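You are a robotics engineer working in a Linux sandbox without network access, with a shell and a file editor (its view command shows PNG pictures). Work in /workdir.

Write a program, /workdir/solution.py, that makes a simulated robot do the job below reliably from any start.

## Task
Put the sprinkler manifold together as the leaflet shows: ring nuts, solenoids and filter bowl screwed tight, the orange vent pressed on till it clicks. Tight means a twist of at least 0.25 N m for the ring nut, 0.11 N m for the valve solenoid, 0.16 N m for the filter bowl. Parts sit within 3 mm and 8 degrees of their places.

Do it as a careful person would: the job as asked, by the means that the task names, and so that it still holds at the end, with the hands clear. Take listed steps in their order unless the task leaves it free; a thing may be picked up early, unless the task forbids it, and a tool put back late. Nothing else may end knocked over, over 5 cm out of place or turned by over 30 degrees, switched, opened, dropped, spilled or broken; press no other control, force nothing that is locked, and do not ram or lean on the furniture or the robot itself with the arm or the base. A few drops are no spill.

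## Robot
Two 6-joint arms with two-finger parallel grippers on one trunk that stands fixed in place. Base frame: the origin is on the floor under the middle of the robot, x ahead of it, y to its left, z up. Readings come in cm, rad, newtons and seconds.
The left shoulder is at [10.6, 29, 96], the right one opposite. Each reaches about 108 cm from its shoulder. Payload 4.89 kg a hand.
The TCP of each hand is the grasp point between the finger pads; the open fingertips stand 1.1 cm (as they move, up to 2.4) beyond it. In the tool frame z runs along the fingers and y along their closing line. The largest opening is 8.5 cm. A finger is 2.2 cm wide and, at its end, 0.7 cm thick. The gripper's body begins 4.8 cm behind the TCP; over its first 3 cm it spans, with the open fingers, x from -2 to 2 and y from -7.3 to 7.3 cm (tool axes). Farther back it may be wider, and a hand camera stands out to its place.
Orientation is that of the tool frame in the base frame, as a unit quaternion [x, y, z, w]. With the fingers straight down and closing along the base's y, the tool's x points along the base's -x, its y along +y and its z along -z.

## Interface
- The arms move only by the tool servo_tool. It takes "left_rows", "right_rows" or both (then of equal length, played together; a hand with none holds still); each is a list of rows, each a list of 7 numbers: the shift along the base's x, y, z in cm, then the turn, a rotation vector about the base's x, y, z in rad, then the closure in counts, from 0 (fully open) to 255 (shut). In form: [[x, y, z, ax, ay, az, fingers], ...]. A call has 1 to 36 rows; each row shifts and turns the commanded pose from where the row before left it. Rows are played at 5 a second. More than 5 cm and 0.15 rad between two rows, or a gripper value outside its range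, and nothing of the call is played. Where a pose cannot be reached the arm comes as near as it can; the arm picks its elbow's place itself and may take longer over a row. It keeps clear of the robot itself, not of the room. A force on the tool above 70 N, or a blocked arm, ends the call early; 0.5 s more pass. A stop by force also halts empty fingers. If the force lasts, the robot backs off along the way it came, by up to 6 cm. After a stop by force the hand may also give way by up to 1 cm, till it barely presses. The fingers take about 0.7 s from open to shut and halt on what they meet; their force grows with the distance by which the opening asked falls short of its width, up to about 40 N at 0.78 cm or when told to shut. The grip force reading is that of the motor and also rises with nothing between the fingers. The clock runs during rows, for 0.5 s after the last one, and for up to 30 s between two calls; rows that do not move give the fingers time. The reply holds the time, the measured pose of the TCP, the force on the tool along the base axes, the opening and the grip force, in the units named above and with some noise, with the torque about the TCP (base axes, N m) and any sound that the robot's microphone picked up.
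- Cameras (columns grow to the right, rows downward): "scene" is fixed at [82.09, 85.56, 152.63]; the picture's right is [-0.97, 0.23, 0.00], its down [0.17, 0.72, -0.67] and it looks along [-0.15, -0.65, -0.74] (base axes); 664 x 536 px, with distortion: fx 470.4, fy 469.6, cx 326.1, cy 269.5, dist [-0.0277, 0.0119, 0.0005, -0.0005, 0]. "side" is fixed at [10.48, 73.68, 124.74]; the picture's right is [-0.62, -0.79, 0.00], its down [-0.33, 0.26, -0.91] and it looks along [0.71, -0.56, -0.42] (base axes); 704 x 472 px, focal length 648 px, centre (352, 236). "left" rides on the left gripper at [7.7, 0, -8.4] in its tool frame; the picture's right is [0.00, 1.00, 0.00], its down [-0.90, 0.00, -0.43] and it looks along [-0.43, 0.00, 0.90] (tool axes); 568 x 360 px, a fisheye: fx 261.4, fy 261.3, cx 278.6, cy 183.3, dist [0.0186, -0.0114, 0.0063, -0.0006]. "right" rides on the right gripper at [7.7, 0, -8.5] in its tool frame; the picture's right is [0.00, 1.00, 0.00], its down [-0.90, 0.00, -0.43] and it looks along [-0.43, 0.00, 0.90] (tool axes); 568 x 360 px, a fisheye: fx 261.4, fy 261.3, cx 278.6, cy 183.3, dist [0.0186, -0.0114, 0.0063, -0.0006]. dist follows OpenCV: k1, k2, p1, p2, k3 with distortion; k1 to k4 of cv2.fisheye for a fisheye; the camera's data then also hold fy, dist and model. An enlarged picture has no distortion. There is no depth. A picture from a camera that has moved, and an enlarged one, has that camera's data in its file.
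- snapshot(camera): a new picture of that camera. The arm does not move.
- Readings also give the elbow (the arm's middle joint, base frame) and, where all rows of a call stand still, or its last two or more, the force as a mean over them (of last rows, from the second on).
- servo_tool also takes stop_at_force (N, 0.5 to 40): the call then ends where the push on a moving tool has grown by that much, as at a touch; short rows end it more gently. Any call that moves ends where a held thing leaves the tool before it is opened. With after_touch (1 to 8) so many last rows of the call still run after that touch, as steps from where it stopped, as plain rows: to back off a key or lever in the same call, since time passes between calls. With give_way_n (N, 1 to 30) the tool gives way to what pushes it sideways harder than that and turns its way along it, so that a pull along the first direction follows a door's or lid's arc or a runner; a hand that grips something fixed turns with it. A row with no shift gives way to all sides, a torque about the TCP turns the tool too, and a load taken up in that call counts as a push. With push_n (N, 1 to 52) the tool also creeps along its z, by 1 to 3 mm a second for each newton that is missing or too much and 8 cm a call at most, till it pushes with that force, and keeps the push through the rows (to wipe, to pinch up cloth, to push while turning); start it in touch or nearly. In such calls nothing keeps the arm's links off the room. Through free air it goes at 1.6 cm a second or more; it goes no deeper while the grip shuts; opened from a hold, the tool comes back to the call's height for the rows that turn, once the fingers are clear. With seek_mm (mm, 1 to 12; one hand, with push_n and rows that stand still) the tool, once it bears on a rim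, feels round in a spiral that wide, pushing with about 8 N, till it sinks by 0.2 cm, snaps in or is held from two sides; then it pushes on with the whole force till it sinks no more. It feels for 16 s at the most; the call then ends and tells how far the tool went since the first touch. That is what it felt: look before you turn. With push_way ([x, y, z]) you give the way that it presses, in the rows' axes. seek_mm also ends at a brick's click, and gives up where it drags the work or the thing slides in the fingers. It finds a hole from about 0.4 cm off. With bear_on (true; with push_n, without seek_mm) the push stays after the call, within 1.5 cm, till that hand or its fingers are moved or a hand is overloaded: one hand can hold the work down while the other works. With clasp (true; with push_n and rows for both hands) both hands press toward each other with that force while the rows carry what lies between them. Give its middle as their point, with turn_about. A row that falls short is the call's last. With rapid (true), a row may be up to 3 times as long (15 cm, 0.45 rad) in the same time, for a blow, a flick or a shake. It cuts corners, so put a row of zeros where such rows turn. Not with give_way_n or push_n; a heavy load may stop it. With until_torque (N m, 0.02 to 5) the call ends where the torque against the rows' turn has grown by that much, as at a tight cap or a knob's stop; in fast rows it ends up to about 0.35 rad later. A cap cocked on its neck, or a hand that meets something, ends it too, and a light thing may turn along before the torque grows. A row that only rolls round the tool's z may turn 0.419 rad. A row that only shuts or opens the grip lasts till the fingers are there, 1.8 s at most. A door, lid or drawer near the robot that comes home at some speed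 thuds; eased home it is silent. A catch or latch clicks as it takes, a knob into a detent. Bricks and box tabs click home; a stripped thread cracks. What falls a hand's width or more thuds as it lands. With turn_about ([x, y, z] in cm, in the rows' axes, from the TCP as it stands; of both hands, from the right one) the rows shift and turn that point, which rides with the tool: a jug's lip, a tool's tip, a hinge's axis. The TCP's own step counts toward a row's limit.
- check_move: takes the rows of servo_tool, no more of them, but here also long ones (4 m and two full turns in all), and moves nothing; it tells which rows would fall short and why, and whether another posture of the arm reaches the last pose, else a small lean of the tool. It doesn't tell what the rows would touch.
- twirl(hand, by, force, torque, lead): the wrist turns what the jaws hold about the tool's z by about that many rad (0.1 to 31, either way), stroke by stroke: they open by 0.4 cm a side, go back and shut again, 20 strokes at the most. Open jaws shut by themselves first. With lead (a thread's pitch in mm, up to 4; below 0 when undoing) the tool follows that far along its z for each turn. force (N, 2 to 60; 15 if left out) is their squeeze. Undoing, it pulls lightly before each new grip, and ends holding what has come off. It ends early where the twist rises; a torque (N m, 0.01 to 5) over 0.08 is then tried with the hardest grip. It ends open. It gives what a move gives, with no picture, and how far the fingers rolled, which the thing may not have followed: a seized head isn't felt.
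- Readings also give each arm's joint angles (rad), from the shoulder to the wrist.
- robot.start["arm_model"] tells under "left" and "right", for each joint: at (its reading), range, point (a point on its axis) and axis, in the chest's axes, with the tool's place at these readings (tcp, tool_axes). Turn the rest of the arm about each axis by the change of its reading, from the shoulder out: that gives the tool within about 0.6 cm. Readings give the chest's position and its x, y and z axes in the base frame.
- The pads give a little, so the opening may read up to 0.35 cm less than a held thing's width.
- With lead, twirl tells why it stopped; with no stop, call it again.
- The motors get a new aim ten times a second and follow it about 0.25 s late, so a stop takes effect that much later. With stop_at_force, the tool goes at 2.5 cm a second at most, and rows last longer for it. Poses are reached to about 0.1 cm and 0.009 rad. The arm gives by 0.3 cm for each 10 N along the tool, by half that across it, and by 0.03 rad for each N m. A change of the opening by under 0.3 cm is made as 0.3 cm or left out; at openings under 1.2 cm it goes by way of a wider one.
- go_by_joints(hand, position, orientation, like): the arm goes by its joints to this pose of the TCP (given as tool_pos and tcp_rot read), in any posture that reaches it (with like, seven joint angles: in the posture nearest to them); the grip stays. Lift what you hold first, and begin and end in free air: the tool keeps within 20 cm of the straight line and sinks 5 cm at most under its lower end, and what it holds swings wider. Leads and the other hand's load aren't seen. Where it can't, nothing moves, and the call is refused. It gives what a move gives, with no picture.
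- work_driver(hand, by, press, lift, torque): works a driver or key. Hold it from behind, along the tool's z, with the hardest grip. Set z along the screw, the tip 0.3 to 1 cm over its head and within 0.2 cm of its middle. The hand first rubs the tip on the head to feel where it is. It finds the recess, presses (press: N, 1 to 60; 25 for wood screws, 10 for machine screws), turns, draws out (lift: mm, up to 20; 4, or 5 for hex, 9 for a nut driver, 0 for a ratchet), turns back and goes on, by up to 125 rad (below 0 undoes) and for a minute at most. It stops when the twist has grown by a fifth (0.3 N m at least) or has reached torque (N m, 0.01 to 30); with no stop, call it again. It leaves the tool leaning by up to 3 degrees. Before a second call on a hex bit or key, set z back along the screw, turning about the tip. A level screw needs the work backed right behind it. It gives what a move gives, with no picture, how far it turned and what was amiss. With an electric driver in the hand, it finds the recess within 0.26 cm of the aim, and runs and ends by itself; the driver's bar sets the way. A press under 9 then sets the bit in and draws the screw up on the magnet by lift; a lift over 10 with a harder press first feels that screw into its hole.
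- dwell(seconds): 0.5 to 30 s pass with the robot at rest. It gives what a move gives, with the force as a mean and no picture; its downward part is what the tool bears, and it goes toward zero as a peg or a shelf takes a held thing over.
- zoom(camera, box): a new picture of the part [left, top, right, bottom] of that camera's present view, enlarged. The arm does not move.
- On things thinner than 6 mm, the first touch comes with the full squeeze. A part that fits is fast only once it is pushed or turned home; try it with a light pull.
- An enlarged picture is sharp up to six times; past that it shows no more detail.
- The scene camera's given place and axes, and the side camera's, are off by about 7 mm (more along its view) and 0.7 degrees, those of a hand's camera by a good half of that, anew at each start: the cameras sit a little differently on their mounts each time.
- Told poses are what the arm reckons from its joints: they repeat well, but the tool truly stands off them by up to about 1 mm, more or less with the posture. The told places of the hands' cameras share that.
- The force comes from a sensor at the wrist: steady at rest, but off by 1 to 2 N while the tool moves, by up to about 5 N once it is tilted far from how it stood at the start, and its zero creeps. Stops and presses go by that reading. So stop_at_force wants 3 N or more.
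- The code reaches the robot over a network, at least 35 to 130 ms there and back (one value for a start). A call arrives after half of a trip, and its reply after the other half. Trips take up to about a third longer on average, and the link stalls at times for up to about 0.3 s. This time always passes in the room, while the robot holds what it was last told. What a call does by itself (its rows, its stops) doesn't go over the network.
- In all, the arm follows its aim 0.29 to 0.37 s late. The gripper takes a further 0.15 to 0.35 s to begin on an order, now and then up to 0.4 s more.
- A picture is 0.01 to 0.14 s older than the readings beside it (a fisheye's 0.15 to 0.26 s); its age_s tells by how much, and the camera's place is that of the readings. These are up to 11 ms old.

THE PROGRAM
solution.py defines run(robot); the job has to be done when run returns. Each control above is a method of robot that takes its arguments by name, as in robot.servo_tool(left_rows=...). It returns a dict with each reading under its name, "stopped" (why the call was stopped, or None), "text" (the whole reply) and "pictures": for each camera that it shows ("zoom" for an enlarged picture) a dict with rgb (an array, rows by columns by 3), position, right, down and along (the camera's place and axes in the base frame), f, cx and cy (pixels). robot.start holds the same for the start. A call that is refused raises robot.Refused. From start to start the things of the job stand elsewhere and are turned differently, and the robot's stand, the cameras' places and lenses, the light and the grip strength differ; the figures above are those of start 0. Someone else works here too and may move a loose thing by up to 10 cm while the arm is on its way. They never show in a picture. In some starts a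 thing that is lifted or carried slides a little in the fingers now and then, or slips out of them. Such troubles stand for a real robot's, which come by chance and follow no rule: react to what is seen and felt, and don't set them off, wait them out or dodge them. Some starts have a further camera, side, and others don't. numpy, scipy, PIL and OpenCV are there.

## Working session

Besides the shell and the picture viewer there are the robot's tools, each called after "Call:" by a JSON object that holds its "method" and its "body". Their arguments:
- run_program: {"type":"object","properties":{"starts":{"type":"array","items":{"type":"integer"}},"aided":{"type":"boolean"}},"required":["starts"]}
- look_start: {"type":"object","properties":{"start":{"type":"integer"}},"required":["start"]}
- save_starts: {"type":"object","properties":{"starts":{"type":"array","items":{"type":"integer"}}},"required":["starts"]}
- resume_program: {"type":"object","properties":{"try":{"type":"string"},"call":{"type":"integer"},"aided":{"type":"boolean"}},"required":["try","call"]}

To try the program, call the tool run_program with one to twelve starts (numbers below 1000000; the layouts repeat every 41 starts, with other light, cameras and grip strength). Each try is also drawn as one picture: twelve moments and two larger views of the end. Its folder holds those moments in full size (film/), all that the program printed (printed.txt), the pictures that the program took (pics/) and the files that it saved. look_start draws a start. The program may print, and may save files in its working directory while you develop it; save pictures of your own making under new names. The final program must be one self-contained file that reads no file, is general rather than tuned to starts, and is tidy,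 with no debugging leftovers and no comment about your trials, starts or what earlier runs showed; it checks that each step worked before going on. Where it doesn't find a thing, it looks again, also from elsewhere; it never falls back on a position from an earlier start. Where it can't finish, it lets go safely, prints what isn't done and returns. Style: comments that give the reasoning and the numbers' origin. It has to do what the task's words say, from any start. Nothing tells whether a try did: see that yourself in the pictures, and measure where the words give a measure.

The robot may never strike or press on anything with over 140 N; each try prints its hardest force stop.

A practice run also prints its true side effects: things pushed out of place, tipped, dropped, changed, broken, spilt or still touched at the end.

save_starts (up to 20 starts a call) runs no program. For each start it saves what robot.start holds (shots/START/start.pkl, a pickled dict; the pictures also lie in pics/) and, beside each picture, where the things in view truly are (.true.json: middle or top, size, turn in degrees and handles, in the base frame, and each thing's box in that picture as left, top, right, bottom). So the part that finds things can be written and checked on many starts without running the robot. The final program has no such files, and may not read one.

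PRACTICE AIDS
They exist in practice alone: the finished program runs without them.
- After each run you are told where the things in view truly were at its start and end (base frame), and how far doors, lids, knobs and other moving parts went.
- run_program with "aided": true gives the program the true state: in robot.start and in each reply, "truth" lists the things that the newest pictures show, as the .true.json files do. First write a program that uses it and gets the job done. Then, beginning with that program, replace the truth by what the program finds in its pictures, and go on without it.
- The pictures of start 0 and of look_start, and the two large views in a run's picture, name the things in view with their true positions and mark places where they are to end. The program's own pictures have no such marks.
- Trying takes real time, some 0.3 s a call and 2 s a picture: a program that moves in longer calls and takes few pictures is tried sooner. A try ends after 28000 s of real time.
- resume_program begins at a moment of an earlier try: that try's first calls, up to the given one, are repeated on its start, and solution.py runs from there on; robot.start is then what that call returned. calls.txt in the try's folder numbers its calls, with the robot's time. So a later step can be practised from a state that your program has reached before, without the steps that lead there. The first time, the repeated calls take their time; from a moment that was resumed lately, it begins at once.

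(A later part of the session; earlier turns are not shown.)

```bash
cd /workdir && cat src/c_bench.py
```

```text
# ---------------------------------------------------------------- the bench and what is on it

def disc(radius):
    size = 2 * round(radius / Bench.CELL) + 1
    return cv2.getStructuringElement(cv2.MORPH_ELLIPSE, (size, size))


class Bench:
    """What is known of the workplace, and a height map of it to keep the hands clear."""

    CELL = 0.2
    LOW, HIGH = np.array([36.0, -60.0]), np.array([126.0, 94.0])   # all that the arms reach of it
    BOARD, HOLDER = 1.2, 2.1   # heights of the parts boards, and of the pegs and rings on them

    def __init__(self):
        self.level = 74.0   # a workbench's height, till it is measured
        self.cells = np.dstack(np.meshgrid(*map(np.arange, self.LOW, self.HIGH, [self.CELL] * 2), indexing="ij"))
        self.fixed = np.full(self.cells.shape[:2], self.level + 12, np.float32)   # unseen, so keep high
        self.boards = np.zeros(self.fixed.shape, bool)
        self.bare = np.zeros(self.fixed.shape, bool)     # where the pictures show nothing but wood
        self.open = np.zeros(self.fixed.shape)   # how far it is to the leaflet, the rag or an edge
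        self.origin, self.yaw = None, 0.0                 # of the manifold
        self.leaflet = None                               # the middle of its foot, and its axes
        self.fitted = []                                  # (kind, seat) of what is on it
        self.loose = []
        self.update()

    def cell(self, points):
        index = ((points[..., :2] - self.LOW) / self.CELL + 0.5).clip(0, np.array(self.fixed.shape) - 1)
        index = index.astype(np.int32)
        return index[..., 0], index[..., 1]

    def on_manifold(self, points):
        return np.asarray(points) @ spin(self.yaw).T + self.origin

    def over_manifold(self, points, margin=0.0):
        local = (points[..., :2] - self.origin[:2]) @ spin(self.yaw)[:2, :2]
        return (np.abs(local) < BASE_SIZE[:2] / 2 + margin).all(-1)

    def seated(self, kind, seat, height):
        """Such a part upright on its seat, with its underside at this height."""
        return Part(kind, self.on_manifold([*seat, height + kind.height / 2]), UP)

    def manifold_solids(self):
        return MANIFOLD_BODY + [Lathe(kind.outline, (*seat, kind.home)) for kind, seat in self.fitted]

    def covers(self):
        """The manifold's solids in the base frame."""
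        return [Lathe(solid.outline, self.on_manifold(solid.at), spin(self.yaw) @ solid.axes[:, 2])
                for solid in self.manifold_solids()]

    @contextlib.contextmanager
    def without(self, part):
        """Leaves a part out of the height map for a while."""
        loose, self.loose = self.loose, [other for other in self.loose if other is not part]
        self.update()
        yield
        self.loose = loose
        self.update()

    def update(self):
        """Draws the height map anew, in three copies that make things wider by different margins."""
        heights = self.fixed.copy()
        if self.origin is not None:
            heights[self.over_manifold(self.cells)] = self.origin[2] + BASE_SIZE[2]
            skin = self.on_manifold(np.vstack([solid.skin for solid in self.manifold_solids()]))
            np.maximum.at(heights, self.cell(skin), skin[:, 2])
        self.bears = cv2.dilate(heights, disc(0.6))
        self.floor = cv2.erode(np.where(self.boards, self.BOARD, 0).astype(np.float32), disc(0.6)) + self.level
        for part in self.loose:
            np.maximum.at(heights, self.cell(part.skin), part.skin[:, 2])
        self.heights = heights
        self.near, self.roomy, self.wide = (cv2.dilate(heights, disc(margin)) for margin in (0.2, 0.8, 2.4))

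    def unrest(self, kind, middles, axes):
        """A penalty for poses that float or sink into the bench; small ones for the unusual."""
        points = carried(kind.hoops, middles, frame(axes))
        off = np.maximum(self.headroom(points, self.bears), -self.headroom(points, self.floor))
        return 0.4 * np.maximum(off - 0.15, 0) + 0.15 * (axes[:, 2] < -0.8) + 0.06 * (axes[:, 2] < 0.9995)

    def headroom(self, points, heights):
        """How far the lowest of each set of points is above the height map."""
        return (points[..., 2] - heights[self.cell(points)]).min(-1)

    def commonest_tone(self, views):
        """The tone of the bench's wood: it covers most of the plane that lies before the robot."""
        plane = np.array(list(itertools.product(np.arange(62, 100, 0.5), np.arange(-35, 65, 0.5), [self.level])))
        pixels = [view.pick(view.project(plane)) for view in views]
        samples = np.vstack([view.tones[pixel][view.clear[pixel]] for view, pixel in zip(views, pixels)])
        tone = np.median(samples, 0)
        for width in (0.1, 0.07, 0.05, 0.05):
            tone = np.median(samples[np.linalg.norm((samples - tone)[:, :2], axis=1) < width], 0)
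        return tone

    def pixels(self, view, height):
        """Where a picture shows each cell of a level plane."""
        return view.pick(view.project(np.dstack([self.cells, np.full(self.fixed.shape, height)])))

    def plan(self, views, colour, height):
        """A colour's match on a level plane, as a map; the mean of the views that show each cell."""
        total, count = 0, 0
        for view in views:
            pixels = self.pixels(view, height)
            total, count = total + view.match(colour)[pixels], count + view.clear[pixels]
        return np.float32(total / np.maximum(count, 1)), count > 0

    def find_manifold(self, views):
        """Tries every place and turn for the colours of its marks; returns how well they match."""
        maps = {colour: cv2.blur(self.plan(views, colour, self.level + marks[:, 2].mean())[0], (5, 5))
                for colour, marks in MANIFOLD_MARKS.items()}
        black = cv2.blur(np.maximum(maps["black"], 0), (75, 75))[::4, ::4]
        places = self.cells[::4, ::4][black > 0.04]
        best = -1.0
        for yaw in np.radians(np.arange(0, 360, 4)) if len(places) else []:
            scores = sum(weight * maps[colour][self.cell(places[:, None] + (marks @ spin(yaw).T)[:, :2])].mean(1)
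                         for weight, (colour, marks) in zip((0.55, 0.15, 0.15, 0.15), MANIFOLD_MARKS.items()))
            if scores.max() > best:
                best, self.origin, self.yaw = scores.max(), np.r_[places[scores.argmax()], self.level], yaw
        return best

    def fit_manifold(self, views, spread, spans, covers=()):
        """Refines the manifold's place by edges; `spread` is the doubt in shift, level and turn."""
        def pose(x, view):
            return x[:3], spin(x[3]), view.camera.error

        x, quality = fit_edges(self.manifold_solids(), pose, np.r_[self.origin, self.yaw],
                               np.array(spread)[[0, 0, 1, 2]], views, spans, 0.25, covers)
        return x[:3], x[3], quality

    def map_fixtures(self, views):
        """Enters the bench's front edge, the boards with their holders, and the larger clutter."""
        def without_specks(mask, radius):
            return cv2.morphologyEx(np.uint8(mask), cv2.MORPH_OPEN, disc(radius))

        wood, seen = self.plan(views, "wood", self.level)
        self.fixed[:] = self.level
        brown = self.plan(views, "board", self.level + self.BOARD)[0]
        boards = self.find_boards(brown)
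        pale = without_specks(self.plan(views, "wood", self.level + self.HOLDER)[0] > 0, 0.2)
        holders = cv2.morphologyEx(pale & cv2.erode(boards, disc(2)), cv2.MORPH_CLOSE, disc(1))
        self.boards = boards > 0
        self.bare = without_specks(np.where(self.boards, brown, wood) <= 0, 0.6) == 0
        self.fixed[self.boards] += self.BOARD
        self.fixed[holders > 0] = self.level + self.HOLDER

        # No part is 7 cm across, so any larger patch that is not wood is clutter. Its height is
        # not seen; a heap that rises 2 in 1 from its outline covers the rag, which is 14 cm high.
        clutter = without_specks((wood <= 0) & (boards == 0) & ~self.over_manifold(self.cells, 0.5), 3.5)
        clutter[:, :20] = clutter[:, -20:] = clutter[-60:] = 1
        clutter = cv2.morphologyEx(clutter, cv2.MORPH_CLOSE, disc(3))
        front = np.argmax((wood > 0).sum(1) > 0.5 * np.maximum(seen.sum(1), 100))
        clutter[:front] = 1
        self.open = cv2.distanceTransform(1 - clutter, cv2.DIST_L2, 5) * self.CELL
        clutter[:front] = 0
        self.fixed += np.minimum(2 * self.CELL * cv2.distanceTransform(clutter, cv2.DIST_L2, 5), 15)
        self.fixed[:max(front - round(2 / self.CELL), 0)] = 0

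        foot, axes = self.leaflet
        behind, along = np.moveaxis((self.cells - foot[:2]) @ axes[:2, :2], -1, 0)
        slope = ((behind + 0.7) / np.tan(LEAFLET_LEAN)).clip(0, LEAFLET_SIZE[1])
        under = (slope > 0) & (np.abs(along) < LEAFLET_SIZE[0] / 2 + 1.5)
        self.fixed[under] = self.level + slope[under]
        self.open[under] = 0

    def find_boards(self, brown):
        """A map of the two parts boards: rectangles with brown just inside and none just outside."""
        def outline(margin):
            corners = np.array([(1, 1), (1, -1), (-1, -1), (-1, 1)]) * (np.array(BOARD_SIZE) / 2 + margin)
            return np.linspace(corners, np.roll(corners, 1, 0), 16, endpoint=False).reshape(-1, 2)

        boards, filled = np.zeros(brown.shape, np.uint8), cv2.blur(brown, (110, 110))
        shifts = np.array(list(itertools.product(np.arange(-3, 3.1, self.CELL), repeat=2)))
        for _ in range(2):
            peak = np.unravel_index(filled.argmax(), filled.shape)
            if filled[peak] < 0:
                break
            places, best = self.cells[peak] + shifts[:, None], -np.inf
            for axes in spin(np.radians(np.arange(-30, 31)))[:, :2, :2]:
                scores = sum(-np.sign(margin) * brown[self.cell(places + outline(margin) @ axes.T)].mean(1)
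                             for margin in (-0.6, -0.15, 0.15, 0.6))
                if scores.max() > best:
                    best, corners = scores.max(), places[scores.argmax()] + outline(0)[:4] @ axes.T
            cv2.fillConvexPoly(boards, np.c_[self.cell(corners)[::-1]], 1)
            cv2.circle(filled, peak[::-1], 110, -1, -1)
        return boards

    def find_leaflet(self, views):
        """Finds the leaflet's foot: a straight line with paper behind it, and wood before and beside it."""
        wood, paper = (cv2.blur(self.plan(views, colour, self.level)[0], (3, 3)) for colour in ("wood", "grey"))
        half = LEAFLET_SIZE[0] / 2
        sheet = np.array(list(itertools.product((0.3, 0.6, 1.5, 3), np.linspace(0.5 - half, half - 0.5, 15))))
        around = np.array(list(itertools.product((-0.4, -1.2), np.linspace(-half, half, 15)))
                          + list(itertools.product((0, 0.5, 1), (-half - 2, -half - 1, half + 1, half + 2))))
        places = self.cells[::2, ::5][self.cells[::2, 0, 0] > self.origin[0] + 8, 30:-30].reshape(-1, 1, 2)
        best = -np.inf
        for axes in spin(np.radians(np.arange(-36, 37, 1.5))):
            scores = (wood[self.cell(places + around @ axes[:2, :2].T)].mean(1)
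                      + paper[self.cell(places + sheet @ axes[:2, :2].T)].mean(1))
            if scores.max() > best:
                best, self.leaflet = scores.max(), (np.r_[places[scores.argmax(), 0], self.level], axes)

    def hide_leaflet(self, view):
        """Its pictures of the parts must not be taken for parts."""
        foot, axes = self.leaflet
        half, top = LEAFLET_SIZE[0] / 2 + 1, LEAFLET_SIZE[1] * turn([0, LEAFLET_LEAN, 0])[:, 2]
        grid = [share * top + [-0.4, side, 0] for share in np.linspace(0, 1, 5) for side in (-half, 0, half)]
        view.hide(np.array(grid) @ axes.T + foot)

    def find_parts(self, views, kinds, random, anywhere=False):
        """Enters the loose parts that wide pictures show, the surest first.

        Large kinds go first, lest a piece of one be taken for a small part. The manifold has many
        of the parts' colours, so it is searched only with `anywhere`.
        """
        found = [(np.inf, self.seated(kind, seat, kind.home)) for kind, seat in self.fitted]
        for kind in sorted(kinds, key=lambda kind: -kind.area):
            for near in self.likely_places(kind, views, [part for match, part in found if match > 1], anywhere):
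                showing = [view for view in views if view.clear[view.pick(view.project(near))]]
                if not showing:
                    continue
                part = search_colours(kind, showing, near, ALL_WAYS, 1.2, 0.45, self.unrest, random)[0]
                part, edges = fit_part(part, showing)
                match = edges + colour_quality(part, showing)   # 1 to 1.6 for most parts, 0.5 for a dark one
                if (match > 0.45 and edges > 0.3 and self.open[self.cell(part.middle)] > 0.8
                        and (anywhere or not self.over_manifold(part.middle))):
                    found.append((match, part))
        # Where two readings take up the same room, the one that explains more stands.
        kept = []
        for match, part in sorted(found, key=lambda entry: -entry[0] * entry[1].kind.area ** 0.3):
            if np.isinf(match) or not any(overlap(part, other) for _, other in kept):
                kept.append((match, part))
        self.loose = [part for match, part in sorted(kept, key=lambda entry: -entry[0]) if np.isfinite(match)]
        self.update()

    def likely_places(self, kind, views, taken, anywhere):
        """A few places where all pictures agree on a small patch of the part's main colour."""
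        size = np.sqrt(kind.area) / self.CELL
        free = self.open > 0.8
        for part in taken:
            free[self.cell(part.skin)] = False
        heights = self.level + np.arange(1, kind.height + self.BOARD, 1.4)
        searches = [(kind.paint[0][1], heights, ~self.over_manifold(self.cells))]
        if anywhere:
            colour = next(colour for _, colour in kind.paint if colour != "black")
            searches.append((colour, self.level + np.arange(3, 9, 1.4), self.over_manifold(self.cells, 0.5)))
        for colour, heights, area in searches:
            patches = [self.plan(views, colour, height)[0].clip(0, 1) * area for height in heights]
            responses = [cv2.GaussianBlur(patch, (0, 0), 0.3 * size) - cv2.GaussianBlur(patch, (0, 0), 0.9 * size)
                         for patch in patches]
            response, layer = np.max(responses, 0) * free, np.argmax(responses, 0)
            for _ in range(len(kind.seats) + 4):
                peak = np.unravel_index(response.argmax(), response.shape)
                if response[peak] < 0.05:
                    break
                yield np.r_[self.cells[peak], (heights[layer[peak]] + heights[0] + 1) / 2]
                cv2.circle(response, peak[::-1], int(0.9 * size), 0, -1)

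    def spots(self, radius):
        """Level, bare places for a thing of this radius, and a cost that falls with the room round them."""
        steps = cv2.morphologyEx(self.heights, cv2.MORPH_GRADIENT, disc(self.CELL)) > 0.3
        level = self.bare & ~steps & ~self.over_manifold(self.cells, 0.5)
        room = cv2.distanceTransform(np.uint8(level), cv2.DIST_L2, 5) * self.CELL - radius
        costs = 1.5 / room.clip(0.1, 4) + 0.12 * (13 - self.open).clip(0)
        good = ((room > 0.6) & (self.open > 5))[::5, ::5]
        return np.dstack([self.cells, self.heights])[::5, ::5][good], costs[::5, ::5][good]


def overlap(a, b):
    """Whether a good share of one part lies within the other's outer bounds."""
    def share(a, b):
        local = (a.skin[::7] - b.middle) @ frame(b.axis)
        return np.mean((np.hypot(local[:, 0], local[:, 1]) < b.kind.radius + 0.2)
                       & (np.abs(local[:, 2]) < b.kind.height / 2 + 0.2))

    return np.linalg.norm(a.middle - b.middle) < 7 and max(share(a, b), share(b, a)) > 0.3
```

```bash
cd /workdir && cat src/d_arm.py src/e_grasp.py
```

```text
# ---------------------------------------------------------------- the arms

FINGERS_DOWN = np.diag([-1.0, 1.0, -1.0])   # with the camera on the robot's side
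JOINTS = [0, 1, 3, 4, 5, 6]                 # the third of the seven readings is no joint
APPROACH = 4.0   # the last stretch to a grasp, and the first away from it, runs along the fingers
SPARE = 1.1      # how much wider than the part the fingers are on that stretch


def hand_axes(yaw, pitch):
    """Fingers down, turned by `yaw`; a pitch below 0 swings them away from the camera's side."""
    return spin(yaw) @ FINGERS_DOWN @ turn(np.multiply.outer(pitch, [0, 1.0, 0]))


class Arm:
    """One arm with its gripper and camera. The right one is the left one's mirror image."""

    def __init__(self, robot, side, bench):
        self.robot, self.side, self.bench = robot, side, bench
        self.reply = robot.start
        self.camera = Camera(robot.start["pictures"][side], self.at, self.axes)
        self.closure = 0
        self.load, self.width = None, 0.0   # the held part, in the tool frame, and its width at the pads
        self.clicked = False
        self.aim = self.at, self.axes

        model = robot.start["arm_model"][side]
        points, axes, self.limits = (np.array(model[key])[JOINTS] for key in ("point", "axis", "range"))
        chest = np.array(robot.start["chest axes"])
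        self.base = robot.start["chest position"] + points[0] @ chest
        self.own_axes = chest.T * [1, np.sign(points[0, 1]), 1]
        self.upper, self.fore = np.linalg.norm(np.cross(np.diff(points[1:4], axis=0), axes[1]), axis=1)
        self.offset = abs((points[5] - points[0]) @ axes[1])
        self.link = abs((points[5] - points[4]) @ axes[4])
        self.hand = abs((model["tcp"] - points[4]) @ axes[5])

    def reading(self, name):
        return np.array(self.reply[f"{self.side}_{name}"], float)

    @property
    def at(self):
        return self.reading("tool_pos")

    @property
    def axes(self):
        return Rotation.from_quat(self.reading("tcp_rot")).as_matrix()

    @property
    def gap(self):
        return float(self.reading("finger_gap"))

    @property
    def joints(self):
        return self.reading("joint angles")[JOINTS]

    # ---- kinematics, in the posture with the elbow up

    def solve(self, at, axes):
        """Joint angles for poses of the TCP; NaN where one is out of reach or near a joint's end."""
        x, z = axes[..., 0] @ self.own_axes, axes[..., 2] @ self.own_axes
        wrist = (at - self.base) @ self.own_axes - self.hand * z
        with np.errstate(invalid="ignore"):
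            heading = (np.arctan2(wrist[..., 1], wrist[..., 0])
                       + np.arcsin(self.offset / np.hypot(wrist[..., 0], wrist[..., 1]).clip(self.offset)))
            out, across = np.moveaxis(spin(heading), -1, 0)[:2]
            link = unit(np.cross(z, across))
            end = wrist - self.link * link
            ahead, high = dot(end, out), end[..., 2]
            elbow = np.arccos((ahead ** 2 + high ** 2 - self.upper ** 2 - self.fore ** 2)
                              / (2 * self.upper * self.fore))
            shoulder = np.arctan2(ahead, high) - np.arctan2(self.fore * np.sin(elbow),
                                                            self.upper + self.fore * np.cos(elbow))
            joints = np.stack([-heading, shoulder, elbow, shoulder + elbow + np.arctan2(link[..., 2], dot(link, out)),
                               np.pi / 2 + np.arcsin(dot(z, across)),
                               np.arctan2(dot(np.cross(link, x), z), -dot(link, x))], -1)
        good = ((joints > self.limits[:, 0] + 0.07) & (joints < self.limits[:, 1] - 0.07)).all(-1)
        good &= np.abs(dot(z, across)) < 0.88   # beyond, two wrist axes line up and whip round
        return np.where(good[..., None], joints, np.nan)

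    def forward(self, joints):
        """The TCP's place and axes, and the middles of the bulky wrist joints."""
        out, across = np.moveaxis(spin(-joints[..., 0]), -1, 0)[:2]
        shoulder, elbow, pitch, swing, roll = np.moveaxis(joints[..., None], -2, 0)[1:]
        slope = shoulder + elbow
        end = (self.upper * (np.sin(shoulder) * out + np.cos(shoulder) * UP)
               + self.fore * (np.sin(slope) * out + np.cos(slope) * UP))
        link = np.cos(slope - pitch) * out - np.sin(slope - pitch) * UP
        z = np.sin(swing) * np.cross(across, link) - np.cos(swing) * across
        x = np.sin(roll) * np.cross(z, link) - np.cos(roll) * link
        wrist = end - self.offset * across + self.link * link
        points = np.stack([wrist + self.hand * z, end, wrist - self.link * link, wrist], -2)
        points = points @ self.own_axes.T + self.base
        x, z = x @ self.own_axes.T, z @ self.own_axes.T
        return points[..., 0, :], np.stack([x, np.cross(z, x), z], -1), points[..., 1:, :]

    def wrist_is_clear(self, joints):
        """Whether balls of 7 cm round the wrist joints stay off the bench and its things."""
        shell = np.r_[[-7 * UP], 5 * circle(6) - 5 * UP]
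        points = self.forward(joints)[2][..., None, :] + shell
        return self.bench.headroom(points, self.bench.wide).min(-1) > 0

    def strain(self, at, axes):
        """A cost for poses: more toward full stretch and the roll's ends, endless in impossible ones."""
        joints = self.solve(at, axes) if len(at) else np.zeros((0, 6))
        good = ~np.isnan(joints[:, 0])
        if good.any():
            good[good] = self.wrist_is_clear(joints[good])
        return np.where(good, 2 * np.maximum(0, 0.45 - joints[:, 2]) + 0.03 * joints[:, 5] ** 2, np.inf)

    # ---- moving

    def call(self, control, **arguments):
        try:
            self.reply = getattr(self.robot, control)(**arguments)
        except self.robot.Refused as refusal:
            raise Setback(f"the robot refused: {refusal}") from refusal
        self.aim = self.at, self.axes
        self.clicked |= "heard: snap" in self.reply["text"]
        return self.reply["stopped"]

    def play(self, places, axes, still=0, **options):
        """Goes through these poses; returns why it was stopped, if it was."""
        places, axes = np.r_[[self.aim[0]], places], np.r_[[self.aim[1]], axes]
        rows = np.r_[np.c_[np.diff(places, axis=0), turn_between(axes[:-1], axes[1:])], np.zeros((still, 6))]
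        rows = [row + [self.closure] for row in rows.tolist()]
        for first in range(0, len(rows), 36):
            stopped = self.call("servo_tool", **{f"{self.side}_rows": rows[first:first + 36]}, **options)
            if stopped:
                return stopped
        # Rows add to the commanded pose, round which the arm settles within about 1 mm. Going
        # on from the readings alone would add that scatter to the next move.
        miss, twist = self.at - places[-1], turn_between(axes[-1], self.axes)
        if np.linalg.norm(miss) < 0.25 and np.linalg.norm(twist) < 0.02:
            self.aim = places[-1] + 0.3 * miss, turn(0.3 * twist) @ axes[-1]
        return None

    def glide(self, at, axes=None, step=3.0, still=0, **options):
        """Moves the TCP along a straight line."""
        start, start_axes = self.aim
        twist = np.zeros(3) if axes is None else turn_between(start_axes, axes)
        count = int(max(np.linalg.norm(at - start) / step, np.linalg.norm(twist) / 0.12)) + 1
        shares = np.arange(1, count + 1)[:, None] / count
        return self.play(start + shares * (at - start), turn(shares * twist) @ start_axes, still, **options)

    def swing(self, start, goal):
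        """Poses along a straight way in joint angles, within the limits of 5 cm and 0.15 rad a row."""
        for count in itertools.count(max(1, int(np.abs(goal - start).max() / 0.15))):
            joints = np.linspace(start, goal, count + 1)
            at, axes, _ = self.forward(joints)
            if (np.linalg.norm(np.diff(at, axis=0), axis=1).max() < 4.3
                    and np.linalg.norm(turn_between(axes[:-1], axes[1:]), axis=1).max() < 0.135):
                return joints, at, axes

    def raised(self, at, axes, height):
        """A place at least this high over `at`, drawn toward the shoulder as far as reach demands."""
        inward = unit((self.base - at) * [1, 1, 0])
        places = np.r_[at[:2], max(at[2], height)] + np.arange(0, 30, 0.5)[:, None] * inward
        joints = self.solve(places, np.broadcast_to(axes, (len(places), 3, 3)))
        first = np.argmax(~np.isnan(joints[:, 0]))
        return places[first], joints[first]

    def travel(self, at, axes, still=0):
        """Goes up, across and down to a pose, no higher than need be: a part that slips falls less."""
        outline = np.vstack(hand_points(round(self.gap, 1)))
        if self.load:
            outline = np.r_[outline, self.load.skin[::9]]
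        for height in np.arange(min(self.at[2], at[2]), 118, 1.5):
            (leave, start), (arrive, goal) = self.raised(*self.aim, height), self.raised(at, axes, height)
            start = self.joints if np.isnan(start[0]) else start
            if np.isnan(goal[0]):
                continue
            joints, places, turns = self.swing(start, goal)
            if (self.bench.headroom(carried(outline, places, turns), self.bench.wide).min() > 1.5
                    and self.wrist_is_clear(joints).all()):
                break
        else:
            raise Setback("no free way for the arm")
        if height > self.aim[0][2] + 0.3:
            self.expect_free(self.glide(leave))
        # The model is a few mm off the readings; both ends are bent onto the poses that are meant.
        shares = np.linspace(0, 1, len(places))[:, None]
        places = places + (1 - shares) * (self.aim[0] - places[0]) + shares * (arrive - places[-1])
        turns = turn((1 - shares) * turn_between(turns[0], self.aim[1])) @ turns
        there = np.linalg.norm(arrive - at) < 0.01
        self.expect_free(self.play(places[1:], turns[1:], still * there))
        if not there:
            self.expect_free(self.glide(at, axes, 0.6, still, stop_at_force=10))

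    def expect_free(self, stopped):
        if self.load and self.gap < 0.3:
            self.load = None
            raise Setback("the part slipped out of the fingers")
        if stopped:
            raise Setback(f"the {self.side} arm was stopped: {stopped}")

    def grip(self, gap):
        """Sets the opening; 0 squeezes with full force."""
        closure = int(np.clip(255 * (1 - gap / WIDEST), 0, 255))
        if closure != self.closure or abs(self.gap - gap) > 0.3:
            self.closure = closure
            self.glide(self.aim[0], still=1)

    def let_go(self, spare=SPARE):
        """Opens a little, and draws back along the fingers."""
        self.grip(self.width + spare)
        self.load = None
        self.glide(self.aim[0] - APPROACH * self.axes[:, 2], step=0.8)

    def lower(self, distance):
        """Goes down till the held part touches. At 0.6 cm a second the late stop adds some 6 N."""
        self.glide(self.aim[0] - distance * UP, step=0.12, stop_at_force=4)
        self.expect_free(None)

    def park(self):
        """Waits high up before its own shoulder, out of the other arm's way and sight."""
        place = self.base + self.own_axes @ [46, 2, 12]
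        if np.linalg.norm(self.at - place) > 2:
            self.travel(place, FINGERS_DOWN)

    # ---- looking

    def zoom(self, box):
        picture = self.robot.zoom(camera=self.side, box=[int(round(edge)) for edge in box])["pictures"]["zoom"]
        return View(picture, self.camera, self.gap)

    def look(self, point, radius):
        """An enlarged picture of a ball round `point`. The lens maps angles evenly to pixels."""
        camera = self.camera
        local = ((point - self.at) @ self.axes - camera.at) @ camera.axes
        centre = unit(local[:2]) * angle_between(local, UP) * camera.focal + camera.centre
        half = min(camera.focal * np.arctan(radius / np.linalg.norm(local)), 160)
        centre = centre.clip(half, camera.size - half)
        return self.zoom(np.r_[centre - half, centre + half])

    def viewpoints(self, point, distance, yaws, pitches, aside=0.0, above=0.2):
        """Poses that show `point` so many rad off the picture's middle, and their cost."""
        axes = hand_axes(yaws, pitches)
        sight = self.camera.axes @ unit([np.tan(aside), -np.tan(above), 1])
        at = point - dot(axes, (self.camera.at + np.multiply.outer(distance, sight))[..., None, :])
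        room = self.bench.headroom(carried(np.vstack(hand_points(WIDEST)), at, axes), self.bench.wide)
        return at, axes, self.strain(at, axes) + np.where(room > 1.5, 0, np.inf)

    def visit(self, at, axes, point, radius):
        # A picture is up to 0.26 s old and the arm 0.37 s late, hence the rows that stand still.
        self.travel(at, axes, still=3)
        return self.look(point, radius)

    def heading(self, point):
        return np.arctan2(point[..., 1] - self.base[1], point[..., 0] - self.base[0])

    def look_closely(self, point, radius, turned=0.0):
        """Three pictures, about 35 degrees apart, from a hand turned by about `turned`."""
        self.grip(WIDEST)
        turns, pitches = np.array(list(itertools.product(np.arange(-2.4, 2.5, 0.4), (0, -0.2, -0.4, -0.6, -0.8)))).T
        for distance in (22, 27, 33):
            sets = [self.viewpoints(point, distance, self.heading(point) + turns, pitches, *offsets)
                    for offsets in ((-0.3, 0.0), (0.3, 0.0), (0.0, 0.42))]
            costs = sum(cost for _, _, cost in sets) + np.abs(turns - turned) - 2 * pitches
            best = costs.argmin()
            if np.isfinite(costs[best]):
                return [self.visit(at[best], axes[best], point, radius) for at, axes, _ in sets]
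        raise Setback("no place to look from")

    def look_round(self, point, radius):
        """Up to six pictures with the hand turned and tilted in ways as different as reach allows."""
        turns, pitches, distances = np.array(list(itertools.product(
            np.arange(-2.1, 2.2, 0.35), (0.3, 0, -0.3, -0.6, -0.8), (24, 30)))).T
        at, axes, costs = self.viewpoints(point, distances, self.heading(point) + turns, pitches)
        at, axes, turns = (values[np.isfinite(costs)] for values in (at, axes, turns))
        chosen = [np.abs(turns).argmin()]
        while len(chosen) < min(6, len(at)):
            apart = [np.linalg.norm(axes - axes[i], axis=1) @ [1, 1, 2.5] for i in chosen]
            chosen.append(np.min(apart, 0).argmax())
        return [self.visit(at[i], axes[i], point, radius) for i in sorted(chosen, key=lambda i: turns[i])]

    def survey(self, shift=0.0):
        """Wide pictures of this arm's half of the bench, from 40 cm above it."""
        self.grip(WIDEST)
        places = {"left": [(84, 62), (72, 48), (82, 34), (72, 18)], "right": [(80, -26), (70, -12), (72, 4)]}
        views = []
        for x, y in places[self.side]:
            at = self.raised(np.array([x - abs(shift), y + shift, 0]), FINGERS_DOWN, self.bench.level + 31)[0]
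            self.travel(at, FINGERS_DOWN, still=3)
            views.append(self.zoom([self.camera.centre[0] - 160, 0, self.camera.centre[0] + 160, 320]))
        if self.camera.wood is None:
            self.camera.wood = self.bench.commonest_tone(views)
        return views


# ---------------------------------------------------------------- choosing grasps

SEAT_SPARE = 0.6   # the fingers open by no more than this on a seat: so they fit into a valve's cup
TURNS = np.radians(np.arange(0, 360, 15))


@dataclass
class Grasp:
    arm: Arm
    at: np.ndarray
    axes: np.ndarray
    width: float
    held: Part       # in the tool frame
    for_seat: bool   # or else the part is to be set down in a better way first


def held_part(kind, height, width, depth, aside=0.0, lean=0.0):
    """A part in the tool frame, gripped at this height of its own, `depth` behind the fingertips."""
    axis = np.array([np.sin(lean), 0, -np.cos(lean)])
    return Part(kind, [aside, 0, fingertip(width) - depth] + (kind.height / 2 - height) * axis, axis)


@functools.cache
def ways_to_hold(kind):
    """(cost, width, part in the tool frame) for each grip in which only the pads meet the part."""
    ways = []
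    for depth, aside in itertools.product((1.2, 0.8, 0.45), (0, -0.55, 0.55)):
        cost = 0.6 * (1.2 - depth) + 0.4 * abs(aside)
        for (rank, (height, width)), lean in itertools.product(enumerate(kind.holds), TURNS):
            held = held_part(kind, height, width, depth, aside, lean)
            x, y, z = held.skin[::3].T
            if not ((np.abs(x) < 1.25) & (np.abs(y) > width / 2 + 0.15) & (z < fingertip(width) + 0.15)).any():
                ways.append((cost + 0.3 * rank, width, held))
        # By its ends it cannot be stood up, but it can be got out of a corner.
        for sign in (-1, 1):
            ways.append((cost, kind.height, Part(kind, np.array([aside, 0, fingertip(kind.height) - depth]),
                                                 np.array([0.0, sign, 0]))))
    return ways


def hand_poses(held, goal):
    """Poses of the hand that bring a held part to `goal`, one for each turn about its axis."""
    axes = frame(goal.axis, UP + [1e-3, 0, 0]) @ spin(TURNS) @ frame(held.axis, np.cross([1e-3, 1, 0], held.axis)).T
    return goal.middle - axes @ held.middle, axes


def hindrance(arm, at, axes, width, spare=SPARE, shelter=None):
    """A cost for gripping or letting go in these poses, from reach and from the room for the hand.

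    `shelter` is a held part that goes into a cup: what is within its radius can follow it there.
    """
    bench, costs = arm.bench, np.full(len(at), np.inf)
    good = np.flatnonzero(axes[:, 2, 2] < -0.2)   # flatter than that, the wrist would meet the bench
    back = at - APPROACH * axes[..., 2]
    costs[good] = 0.3 * (1 + axes[good, 2, 2])
    for place in (at, back, at + 3 * UP):
        costs[good] += arm.strain(place[good], axes[good]) / 3
        good = np.flatnonzero(np.isfinite(costs))
    gap = min(round(width + spare, 1), WIDEST)
    points = [own + (fingertip(width) - fingertip(gap)) * np.float32(UP) for own in hand_points(gap)]
    if shelter:
        off_axis = np.linalg.norm(np.cross(points[0] - shelter.middle, shelter.axis), axis=1)
        points[0] = points[0][off_axis > shelter.kind.radius + 0.1]
    for some in np.array_split(good, len(good) // 400 + 1):
        tips, rest = (carried(own, np.float32(at[some]), np.float32(axes[some])) for own in points)
        way = np.float32(back[some] - at[some])[:, None]
        room = np.min([bench.headroom(tips + share * way, bench.near) for share in (0, 0.4, 1)]
                      + [bench.headroom(rest + share * way, bench.roomy) - 0.4 for share in (0, 1)], 0)
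        costs[some] += (np.where(room > 0.06, 2.5 * (0.35 - room).clip(0), np.inf)
                        + 0.6 * (0.1 - bench.headroom(tips, bench.roomy)).clip(0, 1)
                        + 0.2 * (0.8 - bench.headroom(rest, bench.wide)).clip(0, 2))
    return costs


def seat_poses(arm, held, width, seat):
    """Poses that hold a part home on its seat, and their cost."""
    at, axes = hand_poses(held, arm.bench.seated(held.kind, seat, held.kind.home))
    above = at + (held.kind.rim + 2 - held.kind.home) * UP
    return at, axes, hindrance(arm, at, axes, width, SEAT_SPARE, held) + arm.strain(above, axes)


def settling(kind, tilt):
    """A cost for letting a part go with its axis this far from upright."""
    tipping = np.arctan2(kind.outline[1][0], kind.height / 2)
    if tilt < 0.75 * tipping:
        return 0 if tilt < 0.1 else 1.5 + tilt
    lies_still = kind.height > 2 * kind.radius and abs(tilt - np.pi / 2) < 0.15
    return 3 if lies_still else 5 + tilt


def setting_down(arm, held, width, spots, costs, limit=np.inf):
    """The cheapest pose, below `limit`, in which to set a held part down on one of these spots.

    Where the grip does not let it be stood up, it is laid down with its top toward the arm, so
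    that the next grip can come from that end. Returns the cost and the pose.
    """
    lean, best = np.arctan2(held.axis[0], -held.axis[2]), (limit, None, None)
    pitches = np.r_[lean + np.radians([0, -90, 90]), np.radians(np.arange(-75, 76, 15))]
    tilts = angle_between(hand_axes(0 * pitches, pitches) @ held.axis, UP)
    for own, pitch in sorted((settling(held.kind, tilt), pitch) for tilt, pitch in zip(tilts, pitches)):
        if own + costs.min(initial=np.inf) >= best[0]:
            break
        axes = hand_axes(TURNS, pitch + 0 * TURNS) if own else hand_poses(held, Part(held.kind, UP, UP))[1]
        hang = ((held.skin - held.middle) @ axes[0, 2]).min()
        at = (spots[:, None] - hang * UP - axes @ held.middle).reshape(-1, 3)
        axes = np.tile(axes, (len(spots), 1, 1))
        total = own + hindrance(arm, at, axes, width) + np.repeat(costs, len(TURNS))
        total += bool(own) * 0.6 * (1 + dot(axes @ held.axis, unit((at - arm.base) * [1, 1, 0])))
        if total.min() < best[0]:
            best = total.min(), at[total.argmin()], axes[total.argmin()]
    return best


def grasps(arm, part, ways, shake):
    """For each way to hold a part that works, the cheapest pose: (cost, way, at, axes), cheapest first."""
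    found = []
    for axis in [part.axis, -part.axis][:1 + part.kind.either_way_up]:
        for width in {way[1] for way in ways}:
            alike = [way for way in ways if way[1] == width]
            at, axes = map(np.array, zip(*[hand_poses(way[2], Part(part.kind, part.middle, axis)) for way in alike]))
            costs = hindrance(arm, at.reshape(-1, 3), axes.reshape(-1, 3, 3), width).reshape(len(alike), -1)
            costs += shake(costs.shape)
            found += [(way[0] + cost.min(), way, places[cost.argmin()], turns[cost.argmin()])
                      for way, cost, places, turns in zip(alike, costs, at, axes) if np.isfinite(cost.min())]
    return sorted(found, key=lambda entry: entry[0])
```

```bash
cd /workdir && cat src/f_job.py
```

```text
# ---------------------------------------------------------------- the job

class Job:
    def __init__(self, robot):
        self.bench = Bench()
        self.left, self.right = self.arms = [Arm(robot, side, self.bench) for side in ("left", "right")]
        self.random = np.random.default_rng(0)
        self.setbacks = 0      # since the last part was finished
        self.stale = False     # whether something may lie where the map does not have it

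    def missing(self, kind):
        return [seat for seat in kind.seats if (kind, seat) not in self.bench.fitted]

    def use(self, arm):
        """One arm works at a time."""
        (self.right if arm is self.left else self.left).park()
        return arm

    # ---- finding things

    def wide_views(self, shift):
        return [view for arm in (self.right, self.left) for view in self.use(arm).survey(shift)]

    def look_over(self):
        """Maps the workplace, and learns from the manifold how each hand's camera truly sits."""
        bench = self.bench
        for shift in (0, 6, -6):
            views = self.wide_views(shift)
            if bench.find_manifold(views) > 0.4:   # 0.6 or more where it stands
                break
        else:
            raise Setback("the manifold is not to be seen")
        bench.find_leaflet(views)
        for view in views:
            bench.hide_leaflet(view)
        bench.map_fixtures(views)
        bench.fixed = np.maximum(bench.fixed, (bench.level + 8) * (bench.fixed > 0))   # parts may stand anywhere
        bench.update()
        origin, yaw = self.calibrate(self.left)
        bench.origin, bench.yaw, bench.level = origin, yaw, origin[2]
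        self.calibrate(self.right)
        bench.map_fixtures(views)
        bench.update()
        bench.find_parts(views, LEAFLET_ORDER, self.random)

    def calibrate(self, arm):
        """Fits the camera's error and the manifold's pose together; returns that pose."""
        def pose(x, view):
            return x[:3], spin(x[3]), x[4:]

        views = self.use(arm).look_round(self.bench.origin + 3 * UP, 14)
        start = np.r_[self.bench.origin, self.bench.yaw, np.zeros(6)]
        spread = np.array([1, 1, 0.5, 0.1] + [0.4] * 3 + [0.007] * 3)   # of the camera, as its data say
        best, best_quality = start, 0
        for attempt in range(8):
            first = start + 0.4 * bool(attempt) * spread * self.random.normal(size=10)
            x, quality = fit_edges(MANIFOLD_BODY, pose, first, spread, views, (1, 0.7, 0.5, 0.3, 0.2, 0.12, 0.1), 0.4)
            if quality > best_quality:
                best, best_quality = x, quality
            if best_quality > 0.46:
                break
        if best_quality < 0.3:
            raise Setback("the manifold's outline does not show clearly enough")
        arm.camera.error = best[4:]
        return best[:3], best[3]

    def follow_manifold(self, views, covers):
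        """The manifold stands loose, so its place is renewed from each picture that shows it."""
        for spans in ((0.3, 0.2, 0.12, 0.08), (1.5, 1, 0.7, 0.5, 0.3, 0.2, 0.12, 0.08)):
            origin, yaw, quality = self.bench.fit_manifold(views, (spans[0], 0.05, 0.1 * spans[0]), spans, covers)
            if quality > 0.33:
                self.bench.origin, self.bench.yaw = origin, yaw
                self.bench.update()
                return
        self.stale = True
        raise Setback("the manifold is not where it was")

    def search(self, shift):
        """Looks over the bench again for the manifold and all that is still loose."""
        bench, views = self.bench, self.wide_views(shift)
        for view in views:
            bench.hide_leaflet(view)
        try:
            self.follow_manifold(views, [])
        except Setback:
            bench.find_manifold(views)
            self.follow_manifold(views, [])
        bench.find_parts(views, list(filter(self.missing, LEAFLET_ORDER)), self.random, anywhere=True)
        self.stale = False

    def examine(self, guess, arm):
        """Measures a part's pose from close by. Returns None, and forgets it, if it is not there."""
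        bench, kind = self.bench, guess.kind
        on_manifold = bench.over_manifold(guess.middle, 1.0)
        views = self.use(arm).look_closely(guess.middle, kind.size + (4.5 if on_manifold else 2.2))
        bench.loose.remove(guess)
        covers, guesses = [], [guess]
        if on_manifold:
            self.follow_manifold(views, [guess.solid])
            covers = bench.covers()
            guesses += [bench.seated(kind, seat, height) for seat in self.missing(kind)
                        for height in {kind.rest, kind.home}
                        if np.linalg.norm(bench.on_manifold([*seat, 0])[:2] - guess.middle[:2]) < 3]
        guesses += search_colours(kind, views, guess.middle, ALL_WAYS, 0.8, 0.45, bench.unrest, self.random)
        part, edges, colours = best_pose(guesses, views, bench.unrest, covers)
        if kind.either_way_up and part.axis[2] < 0:
            part.axis = -part.axis
        found = edges > 0.3 and edges + colours > 0.6 and bench.unrest(kind, part.middle[None], part.axis[None]) < 0.5
        if found:
            bench.loose = [part] + [other for other in bench.loose if not overlap(part, other)]
        bench.update()
        return part if found else None

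    def find(self, kind):
        """The next part of this kind, and the arm that has measured it."""
        for shift in (0, 5, -5) if self.stale else (None, 0, 5, -5):
            if shift is not None:
                self.search(shift)
            guesses = [part for part in self.bench.loose if part.kind is kind]
            # If the first is gone it is a hazard in an unknown place, so the search comes at once.
            for guess in guesses[:1] if shift is None else guesses:
                arm = self.arm_for(guess)
                part = self.examine(guess, arm)
                if part:
                    return part, arm
        raise Setback(f"no {kind.name} is to be seen")

    def arm_for(self, part):
        if self.bench.over_manifold(part.middle):
            return self.left
        grasp = self.plan(part, self.arms)
        return grasp.arm if grasp else min(self.arms, key=lambda arm: np.linalg.norm(arm.base - part.middle))

    # ---- planning

    def staging_spots(self, part):
        """A dozen good places for a part, all where the left hand can take it from above."""
        spots, costs = self.bench.spots(part.kind.radius)
        costs = costs + 0.012 * np.linalg.norm(spots - part.middle, axis=1) + self.shake(len(costs))
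        costs += self.left.strain(spots + [0.7, 0, part.kind.height + 6], hand_axes(self.left.heading(spots), 0 * costs))
        chosen = []
        for i in np.argsort(costs)[:np.isfinite(costs).sum()]:
            if len(chosen) < 12 and all(np.linalg.norm(spots[i] - spots[j]) > 5 for j in chosen):
                chosen.append(i)
        return spots[chosen], costs[chosen]

    def shake(self, shape):
        """Chance added to costs after setbacks, so that the same thing is not tried for ever."""
        return self.random.uniform(0, 0.5 * min(self.setbacks, 4), shape)

    def plan(self, part, arms, for_seat=True):
        """The best grasp: one that serves to fit the part if there is any, else one to set it down."""
        best, least, ways = None, np.inf, ways_to_hold(part.kind)
        with self.bench.without(part):
            if for_seat and self.left in arms:
                straight = [way for way in ways if way[2].axis[2] < -0.95]
                for cost, (_, width, held), at, axes in grasps(self.left, part, straight, self.shake):
                    cost += 1.5 * abs(held.axis[0])
                    if cost < least:
                        cost += seat_poses(self.left, held, width, self.missing(part.kind)[0])[2].min()
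                    if cost < least:
                        best, least = Grasp(self.left, at, axes, width, held, True), cost
                if least < 3 + self.setbacks:
                    return best
            spots, costs = self.staging_spots(part)
            for arm in arms:
                for cost, (_, width, held), at, axes in grasps(arm, part, ways, self.shake):
                    # The 1.5 stands for the second grip that this will take.
                    rest, place, _ = setting_down(arm, held, width, spots, costs, least - cost - 1.5)
                    if place is not None:
                        best, least = Grasp(arm, at, axes, width, held, False), cost + 1.5 + rest
        return best

    # ---- handling

    def reach(self, arm, at, axes, width, part=None):
        """Brings the open fingers round a part, after a last look that it is still there, and shuts them."""
        arm.width = width
        self.use(arm).grip(width + SPARE)
        arm.travel(at - APPROACH * axes[:, 2], axes, still=3)
        if part:
            views = [arm.look(part.middle, part.kind.size + 1)]
            covers = self.bench.covers() if self.bench.over_manifold(part.middle, 1.0) else []
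            seen, edges = fit_part(part, views, (0.1, 0.1, 0.1, 0.05, 0.05), covers=covers)
            if edges + colour_quality(seen, views) < 0.45 or np.linalg.norm(seen.middle - part.middle) > 0.5:
                raise Setback(f"the {part.kind.name} is not where it was")
        if arm.glide(at, step=0.3, stop_at_force=5) and np.linalg.norm(arm.at - at) > 0.3:
            arm.let_go()
            raise Setback("the fingers met something on the way to the part")
        arm.grip(0)
        if abs(arm.gap - width) > 0.4:
            arm.let_go()
            raise Setback("the fingers did not close on the part")

    def pick_up(self, part, grasp):
        arm = grasp.arm
        self.reach(arm, grasp.at, grasp.axes, grasp.width, part)
        self.bench.loose.remove(part)
        self.bench.update()
        arm.load = grasp.held
        arm.expect_free(arm.glide(arm.aim[0] + 2 * UP, step=0.4, still=3, stop_at_force=10))
        self.measure_load(arm)

    def measure_load(self, arm):
        """Sees how the part lies in the fingers, in which it may slide; returns the picture."""
        expected = arm.load.carried(arm.at, arm.axes)
        kind, across = expected.kind, arm.axes[:, 1]
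        views = [arm.look(expected.middle, kind.size + 1.5)]

        def unlikely(kind, middles, axes):
            """The pads keep it midway between them and square to them."""
            return (0.5 * np.abs((middles - arm.at) @ across) + np.abs((axes - expected.axis) @ across)
                    + 0.1 * np.linalg.norm(middles - expected.middle, axis=-1) + 0.1 * angle_between(axes, expected.axis))

        best, best_match = expected, -np.inf
        for guess in [expected] + search_colours(kind, views, expected.middle, np.tile(expected.axis, (6, 1)),
                                                 0.6, 0.4, unlikely, self.random)[:3]:
            part, edges = fit_part(guess, views, (0.15, 0.1, 0.15, 0.02, 0.1), np.cross(across + 1e-3, guess.axis))
            match = edges + colour_quality(part, views) - unlikely(kind, part.middle, part.axis)
            if match > best_match:
                best, best_match = part, match
        if best_match > 0.3:
            arm.load = best.seen_from(arm.at, arm.axes)
        return views[0]

    def hover(self, arm, goal, on_manifold):
        """Trims the hand's pose till the held part is seen to be at `goal()`."""
        for _ in range(4):
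            view = self.measure_load(arm)
            held = arm.load.carried(arm.at, arm.axes)
            if on_manifold:
                self.follow_manifold([view, arm.look(goal().middle - 2 * UP, 10)], [held.solid])
            lean = np.cross(held.axis, goal().axis)
            axes = turn(unit(lean) * angle_between(held.axis, goal().axis)) @ arm.axes
            at = goal().middle - axes @ arm.load.middle
            if np.linalg.norm(lean) > 0.6 or not np.isfinite(arm.strain(at[None], axes[None])[0]):
                raise Setback("the part has turned in the fingers")
            close = np.linalg.norm(at - arm.at) < 0.3 and np.linalg.norm(lean) < 0.06
            arm.expect_free(arm.glide(at, axes, 0.5, 0 if close else 3, stop_at_force=8))
            if close:
                return

    def set_down(self, arm):
        """Stands the held part on a free spot, or lays it there."""
        for _ in range(4):
            spots, costs = self.staging_spots(arm.load.carried(arm.at, arm.axes))
            _, at, axes = setting_down(arm, arm.load, arm.width, spots, costs)
            if at is None:
                break
            goal = arm.load.carried(at + UP, axes)
            arm.travel(at + UP, axes, still=3)
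            if goal.axis[2] > 0.99:
                self.hover(arm, lambda: goal, False)
            arm.lower(1.6)
            part = arm.load.carried(arm.at, arm.axes)
            if self.bench.headroom(part.skin, self.bench.fixed) < 0.45:
                self.bench.loose.insert(0, part)
                self.bench.update()
                arm.let_go()
                return
            # Something is in the way there.
            self.bench.fixed[self.bench.cell(part.skin)] = part.skin[:, 2].min()
            self.bench.update()
        raise Setback("no place to set the part down")

    def put_on(self, kind):
        """Lowers the part that the left hand holds onto its seat, and lets go."""
        arm, bench, seat = self.left, self.bench, self.missing(kind)[0]

        def short():
            return arm.load.carried(arm.at, arm.axes).middle[2] - bench.seated(kind, seat, kind.rest).middle[2]

        for _ in range(3):
            at, axes, costs = seat_poses(arm, arm.load, arm.width, seat)
            if not np.isfinite(costs.min()):
                raise Setback("the part cannot be put on as it is held")
            best = (costs + self.shake(len(costs))).argmin()
            arm.travel(at[best] + (kind.rim + 1 - kind.home) * UP, axes[best], still=3)
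            self.hover(arm, lambda: bench.seated(kind, seat, kind.rim + 1), True)
            arm.lower(short() + 0.3)
            if short() > 0.22:   # half of the least step from a rim down to the seat
                arm.glide(arm.at, still=4, push_n=6, seek_mm=3, push_way=[0, 0, -1])
                arm.expect_free(None)
            if short() < 0.3:
                bench.loose.insert(0, bench.seated(kind, seat, kind.rest))
                bench.update()
                arm.let_go(SEAT_SPARE)
                return
            arm.expect_free(arm.glide(arm.at + (kind.rim + 1 - kind.rest - short()) * UP, step=0.4))
        raise Setback(f"the {kind.name} does not go onto its seat")

    def take_hold(self, part, seat, height):
        """Grips a part that is on its seat, from straight above and on the seat's axis."""
        kind, (hold, width) = part.kind, part.kind.holds[0]
        with self.bench.without(part):
            at, axes, costs = seat_poses(self.left, held_part(kind, hold, width, 0.9), width, seat)
        if not np.isfinite(costs.min()):
            raise Setback("the seat is out of reach")
        self.reach(self.left, at[costs.argmin()] + (height - kind.home) * UP, axes[costs.argmin()], width)

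    def screw(self, part, seat):
        """Runs a thread down, and tightens it while pressing on it, lest the manifold turn along."""
        arm, kind = self.left, part.kind
        for _ in range(4):
            self.take_hold(part, seat, kind.rest)
            arm.glide(arm.at - 0.1 * UP)
            # Each thread has two turns.
            arm.call("twirl", hand=arm.side, by=15, force=15, torque=0.8 * kind.tight, lead=kind.pitch)
            arm.let_go()
            self.take_hold(part, seat, kind.home)
            # The twist is taken well beyond what is asked, as its reading is 0.03 N m uncertain.
            roll = np.r_[np.zeros(5), np.arange(1, 32) * 0.025]
            tight = arm.play(np.tile(arm.at, (len(roll), 1)), arm.axes @ spin(roll),
                             push_n=15, until_torque=1.8 * kind.tight)
            arm.let_go()
            if tight:
                return
        raise Setback(f"the {kind.name} turns and does not get tight")

    def press(self, part, seat):
        """Presses the vent home with the shut fingertips."""
        arm, kind = self.left, part.kind
        with self.bench.without(part):
            at, axes, costs = seat_poses(arm, held_part(kind, kind.height, 0, 0), 0, seat)
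        if not np.isfinite(costs.min()):
            raise Setback("the seat is out of reach")
        self.use(arm).grip(0)
        above = at[costs.argmin()] + (part.middle[2] - self.bench.seated(kind, seat, kind.home).middle[2] + 0.5) * UP
        arm.travel(above, axes[costs.argmin()])
        for force in (26, 38):   # push fits take up to 30 N
            if not arm.clicked:
                arm.glide(at[costs.argmin()] - 1.5 * UP, step=0.08, stop_at_force=force)
                arm.glide(above)
        if not arm.clicked:
            raise Setback(f"the {kind.name} does not click")

    # ---- the steps

    def seat_under(self, part):
        """The free seat that a part stands on, if any, and how far it is above its final height."""
        for seat in self.missing(part.kind):
            off = part.middle - self.bench.seated(part.kind, seat, part.kind.home).middle
            if np.hypot(*off[:2]) < 0.3 and off[2] < part.kind.rest - part.kind.home + 0.3 and part.axis[2] > 0.985:
                return seat, off[2]
        return None, None

    def move(self, part, arm):
        """Takes a part to its seat, or to where that can be done from."""
        kind, grasp = part.kind, self.plan(part, [arm])
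        if grasp is None:
            neighbours = [other for other in self.bench.loose[1:] if np.linalg.norm(other.middle - part.middle) < 8]
            for other in sorted(neighbours, key=lambda other: np.linalg.norm(other.middle - part.middle)):
                part = self.examine(other, arm)
                grasp = part and self.plan(part, [arm], for_seat=False)
                if grasp:
                    break
            else:
                self.bench.loose.append(self.bench.loose.pop(0))
                raise Setback(f"there is no way to grip the {kind.name}")
        self.pick_up(part, grasp)
        if grasp.for_seat:
            self.left.clicked = False
            self.put_on(kind)
        else:
            self.set_down(arm)

    def fit(self, kind):
        """Fits one more part of this kind, going by what each look at it shows."""
        self.setbacks, fastened = 0, False
        for _ in range(16):
            try:
                for arm in self.arms:
                    if arm.load:
                        self.set_down(arm)
                part, arm = self.find(kind)
                seat, above = self.seat_under(part)
                if seat is None:
                    fastened = False
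                    self.move(part, arm)
                elif kind.rest == kind.home or (fastened and above < 0.28):
                    self.bench.loose.remove(part)
                    self.bench.fitted.append((kind, seat))
                    self.bench.update()
                    return True
                else:
                    (self.screw if kind.pitch else self.press)(part, seat)
                    fastened = True
            except Setback as setback:
                print(f"{kind.name}: {setback}")
                self.setbacks += 1
        return False

    def finish(self):
        for arm in self.arms:
            try:
                if arm.load:
                    self.set_down(arm)
                arm.park()
            except Setback as setback:
                print(setback)


def run(robot):
    job = Job(robot)
    try:
        job.look_over()
        # The leaflet's order is binding, so a part that cannot be fitted ends the work.
        all(job.fit(kind) for kind in LEAFLET_ORDER for _ in kind.seats)
    except Setback as setback:
        print(setback)
    job.finish()
    undone = [kind.name for kind in LEAFLET_ORDER for _ in job.missing(kind)]
    print(f"Not fitted: {', '.join(undone)}." if undone else "The manifold is put together.")
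```

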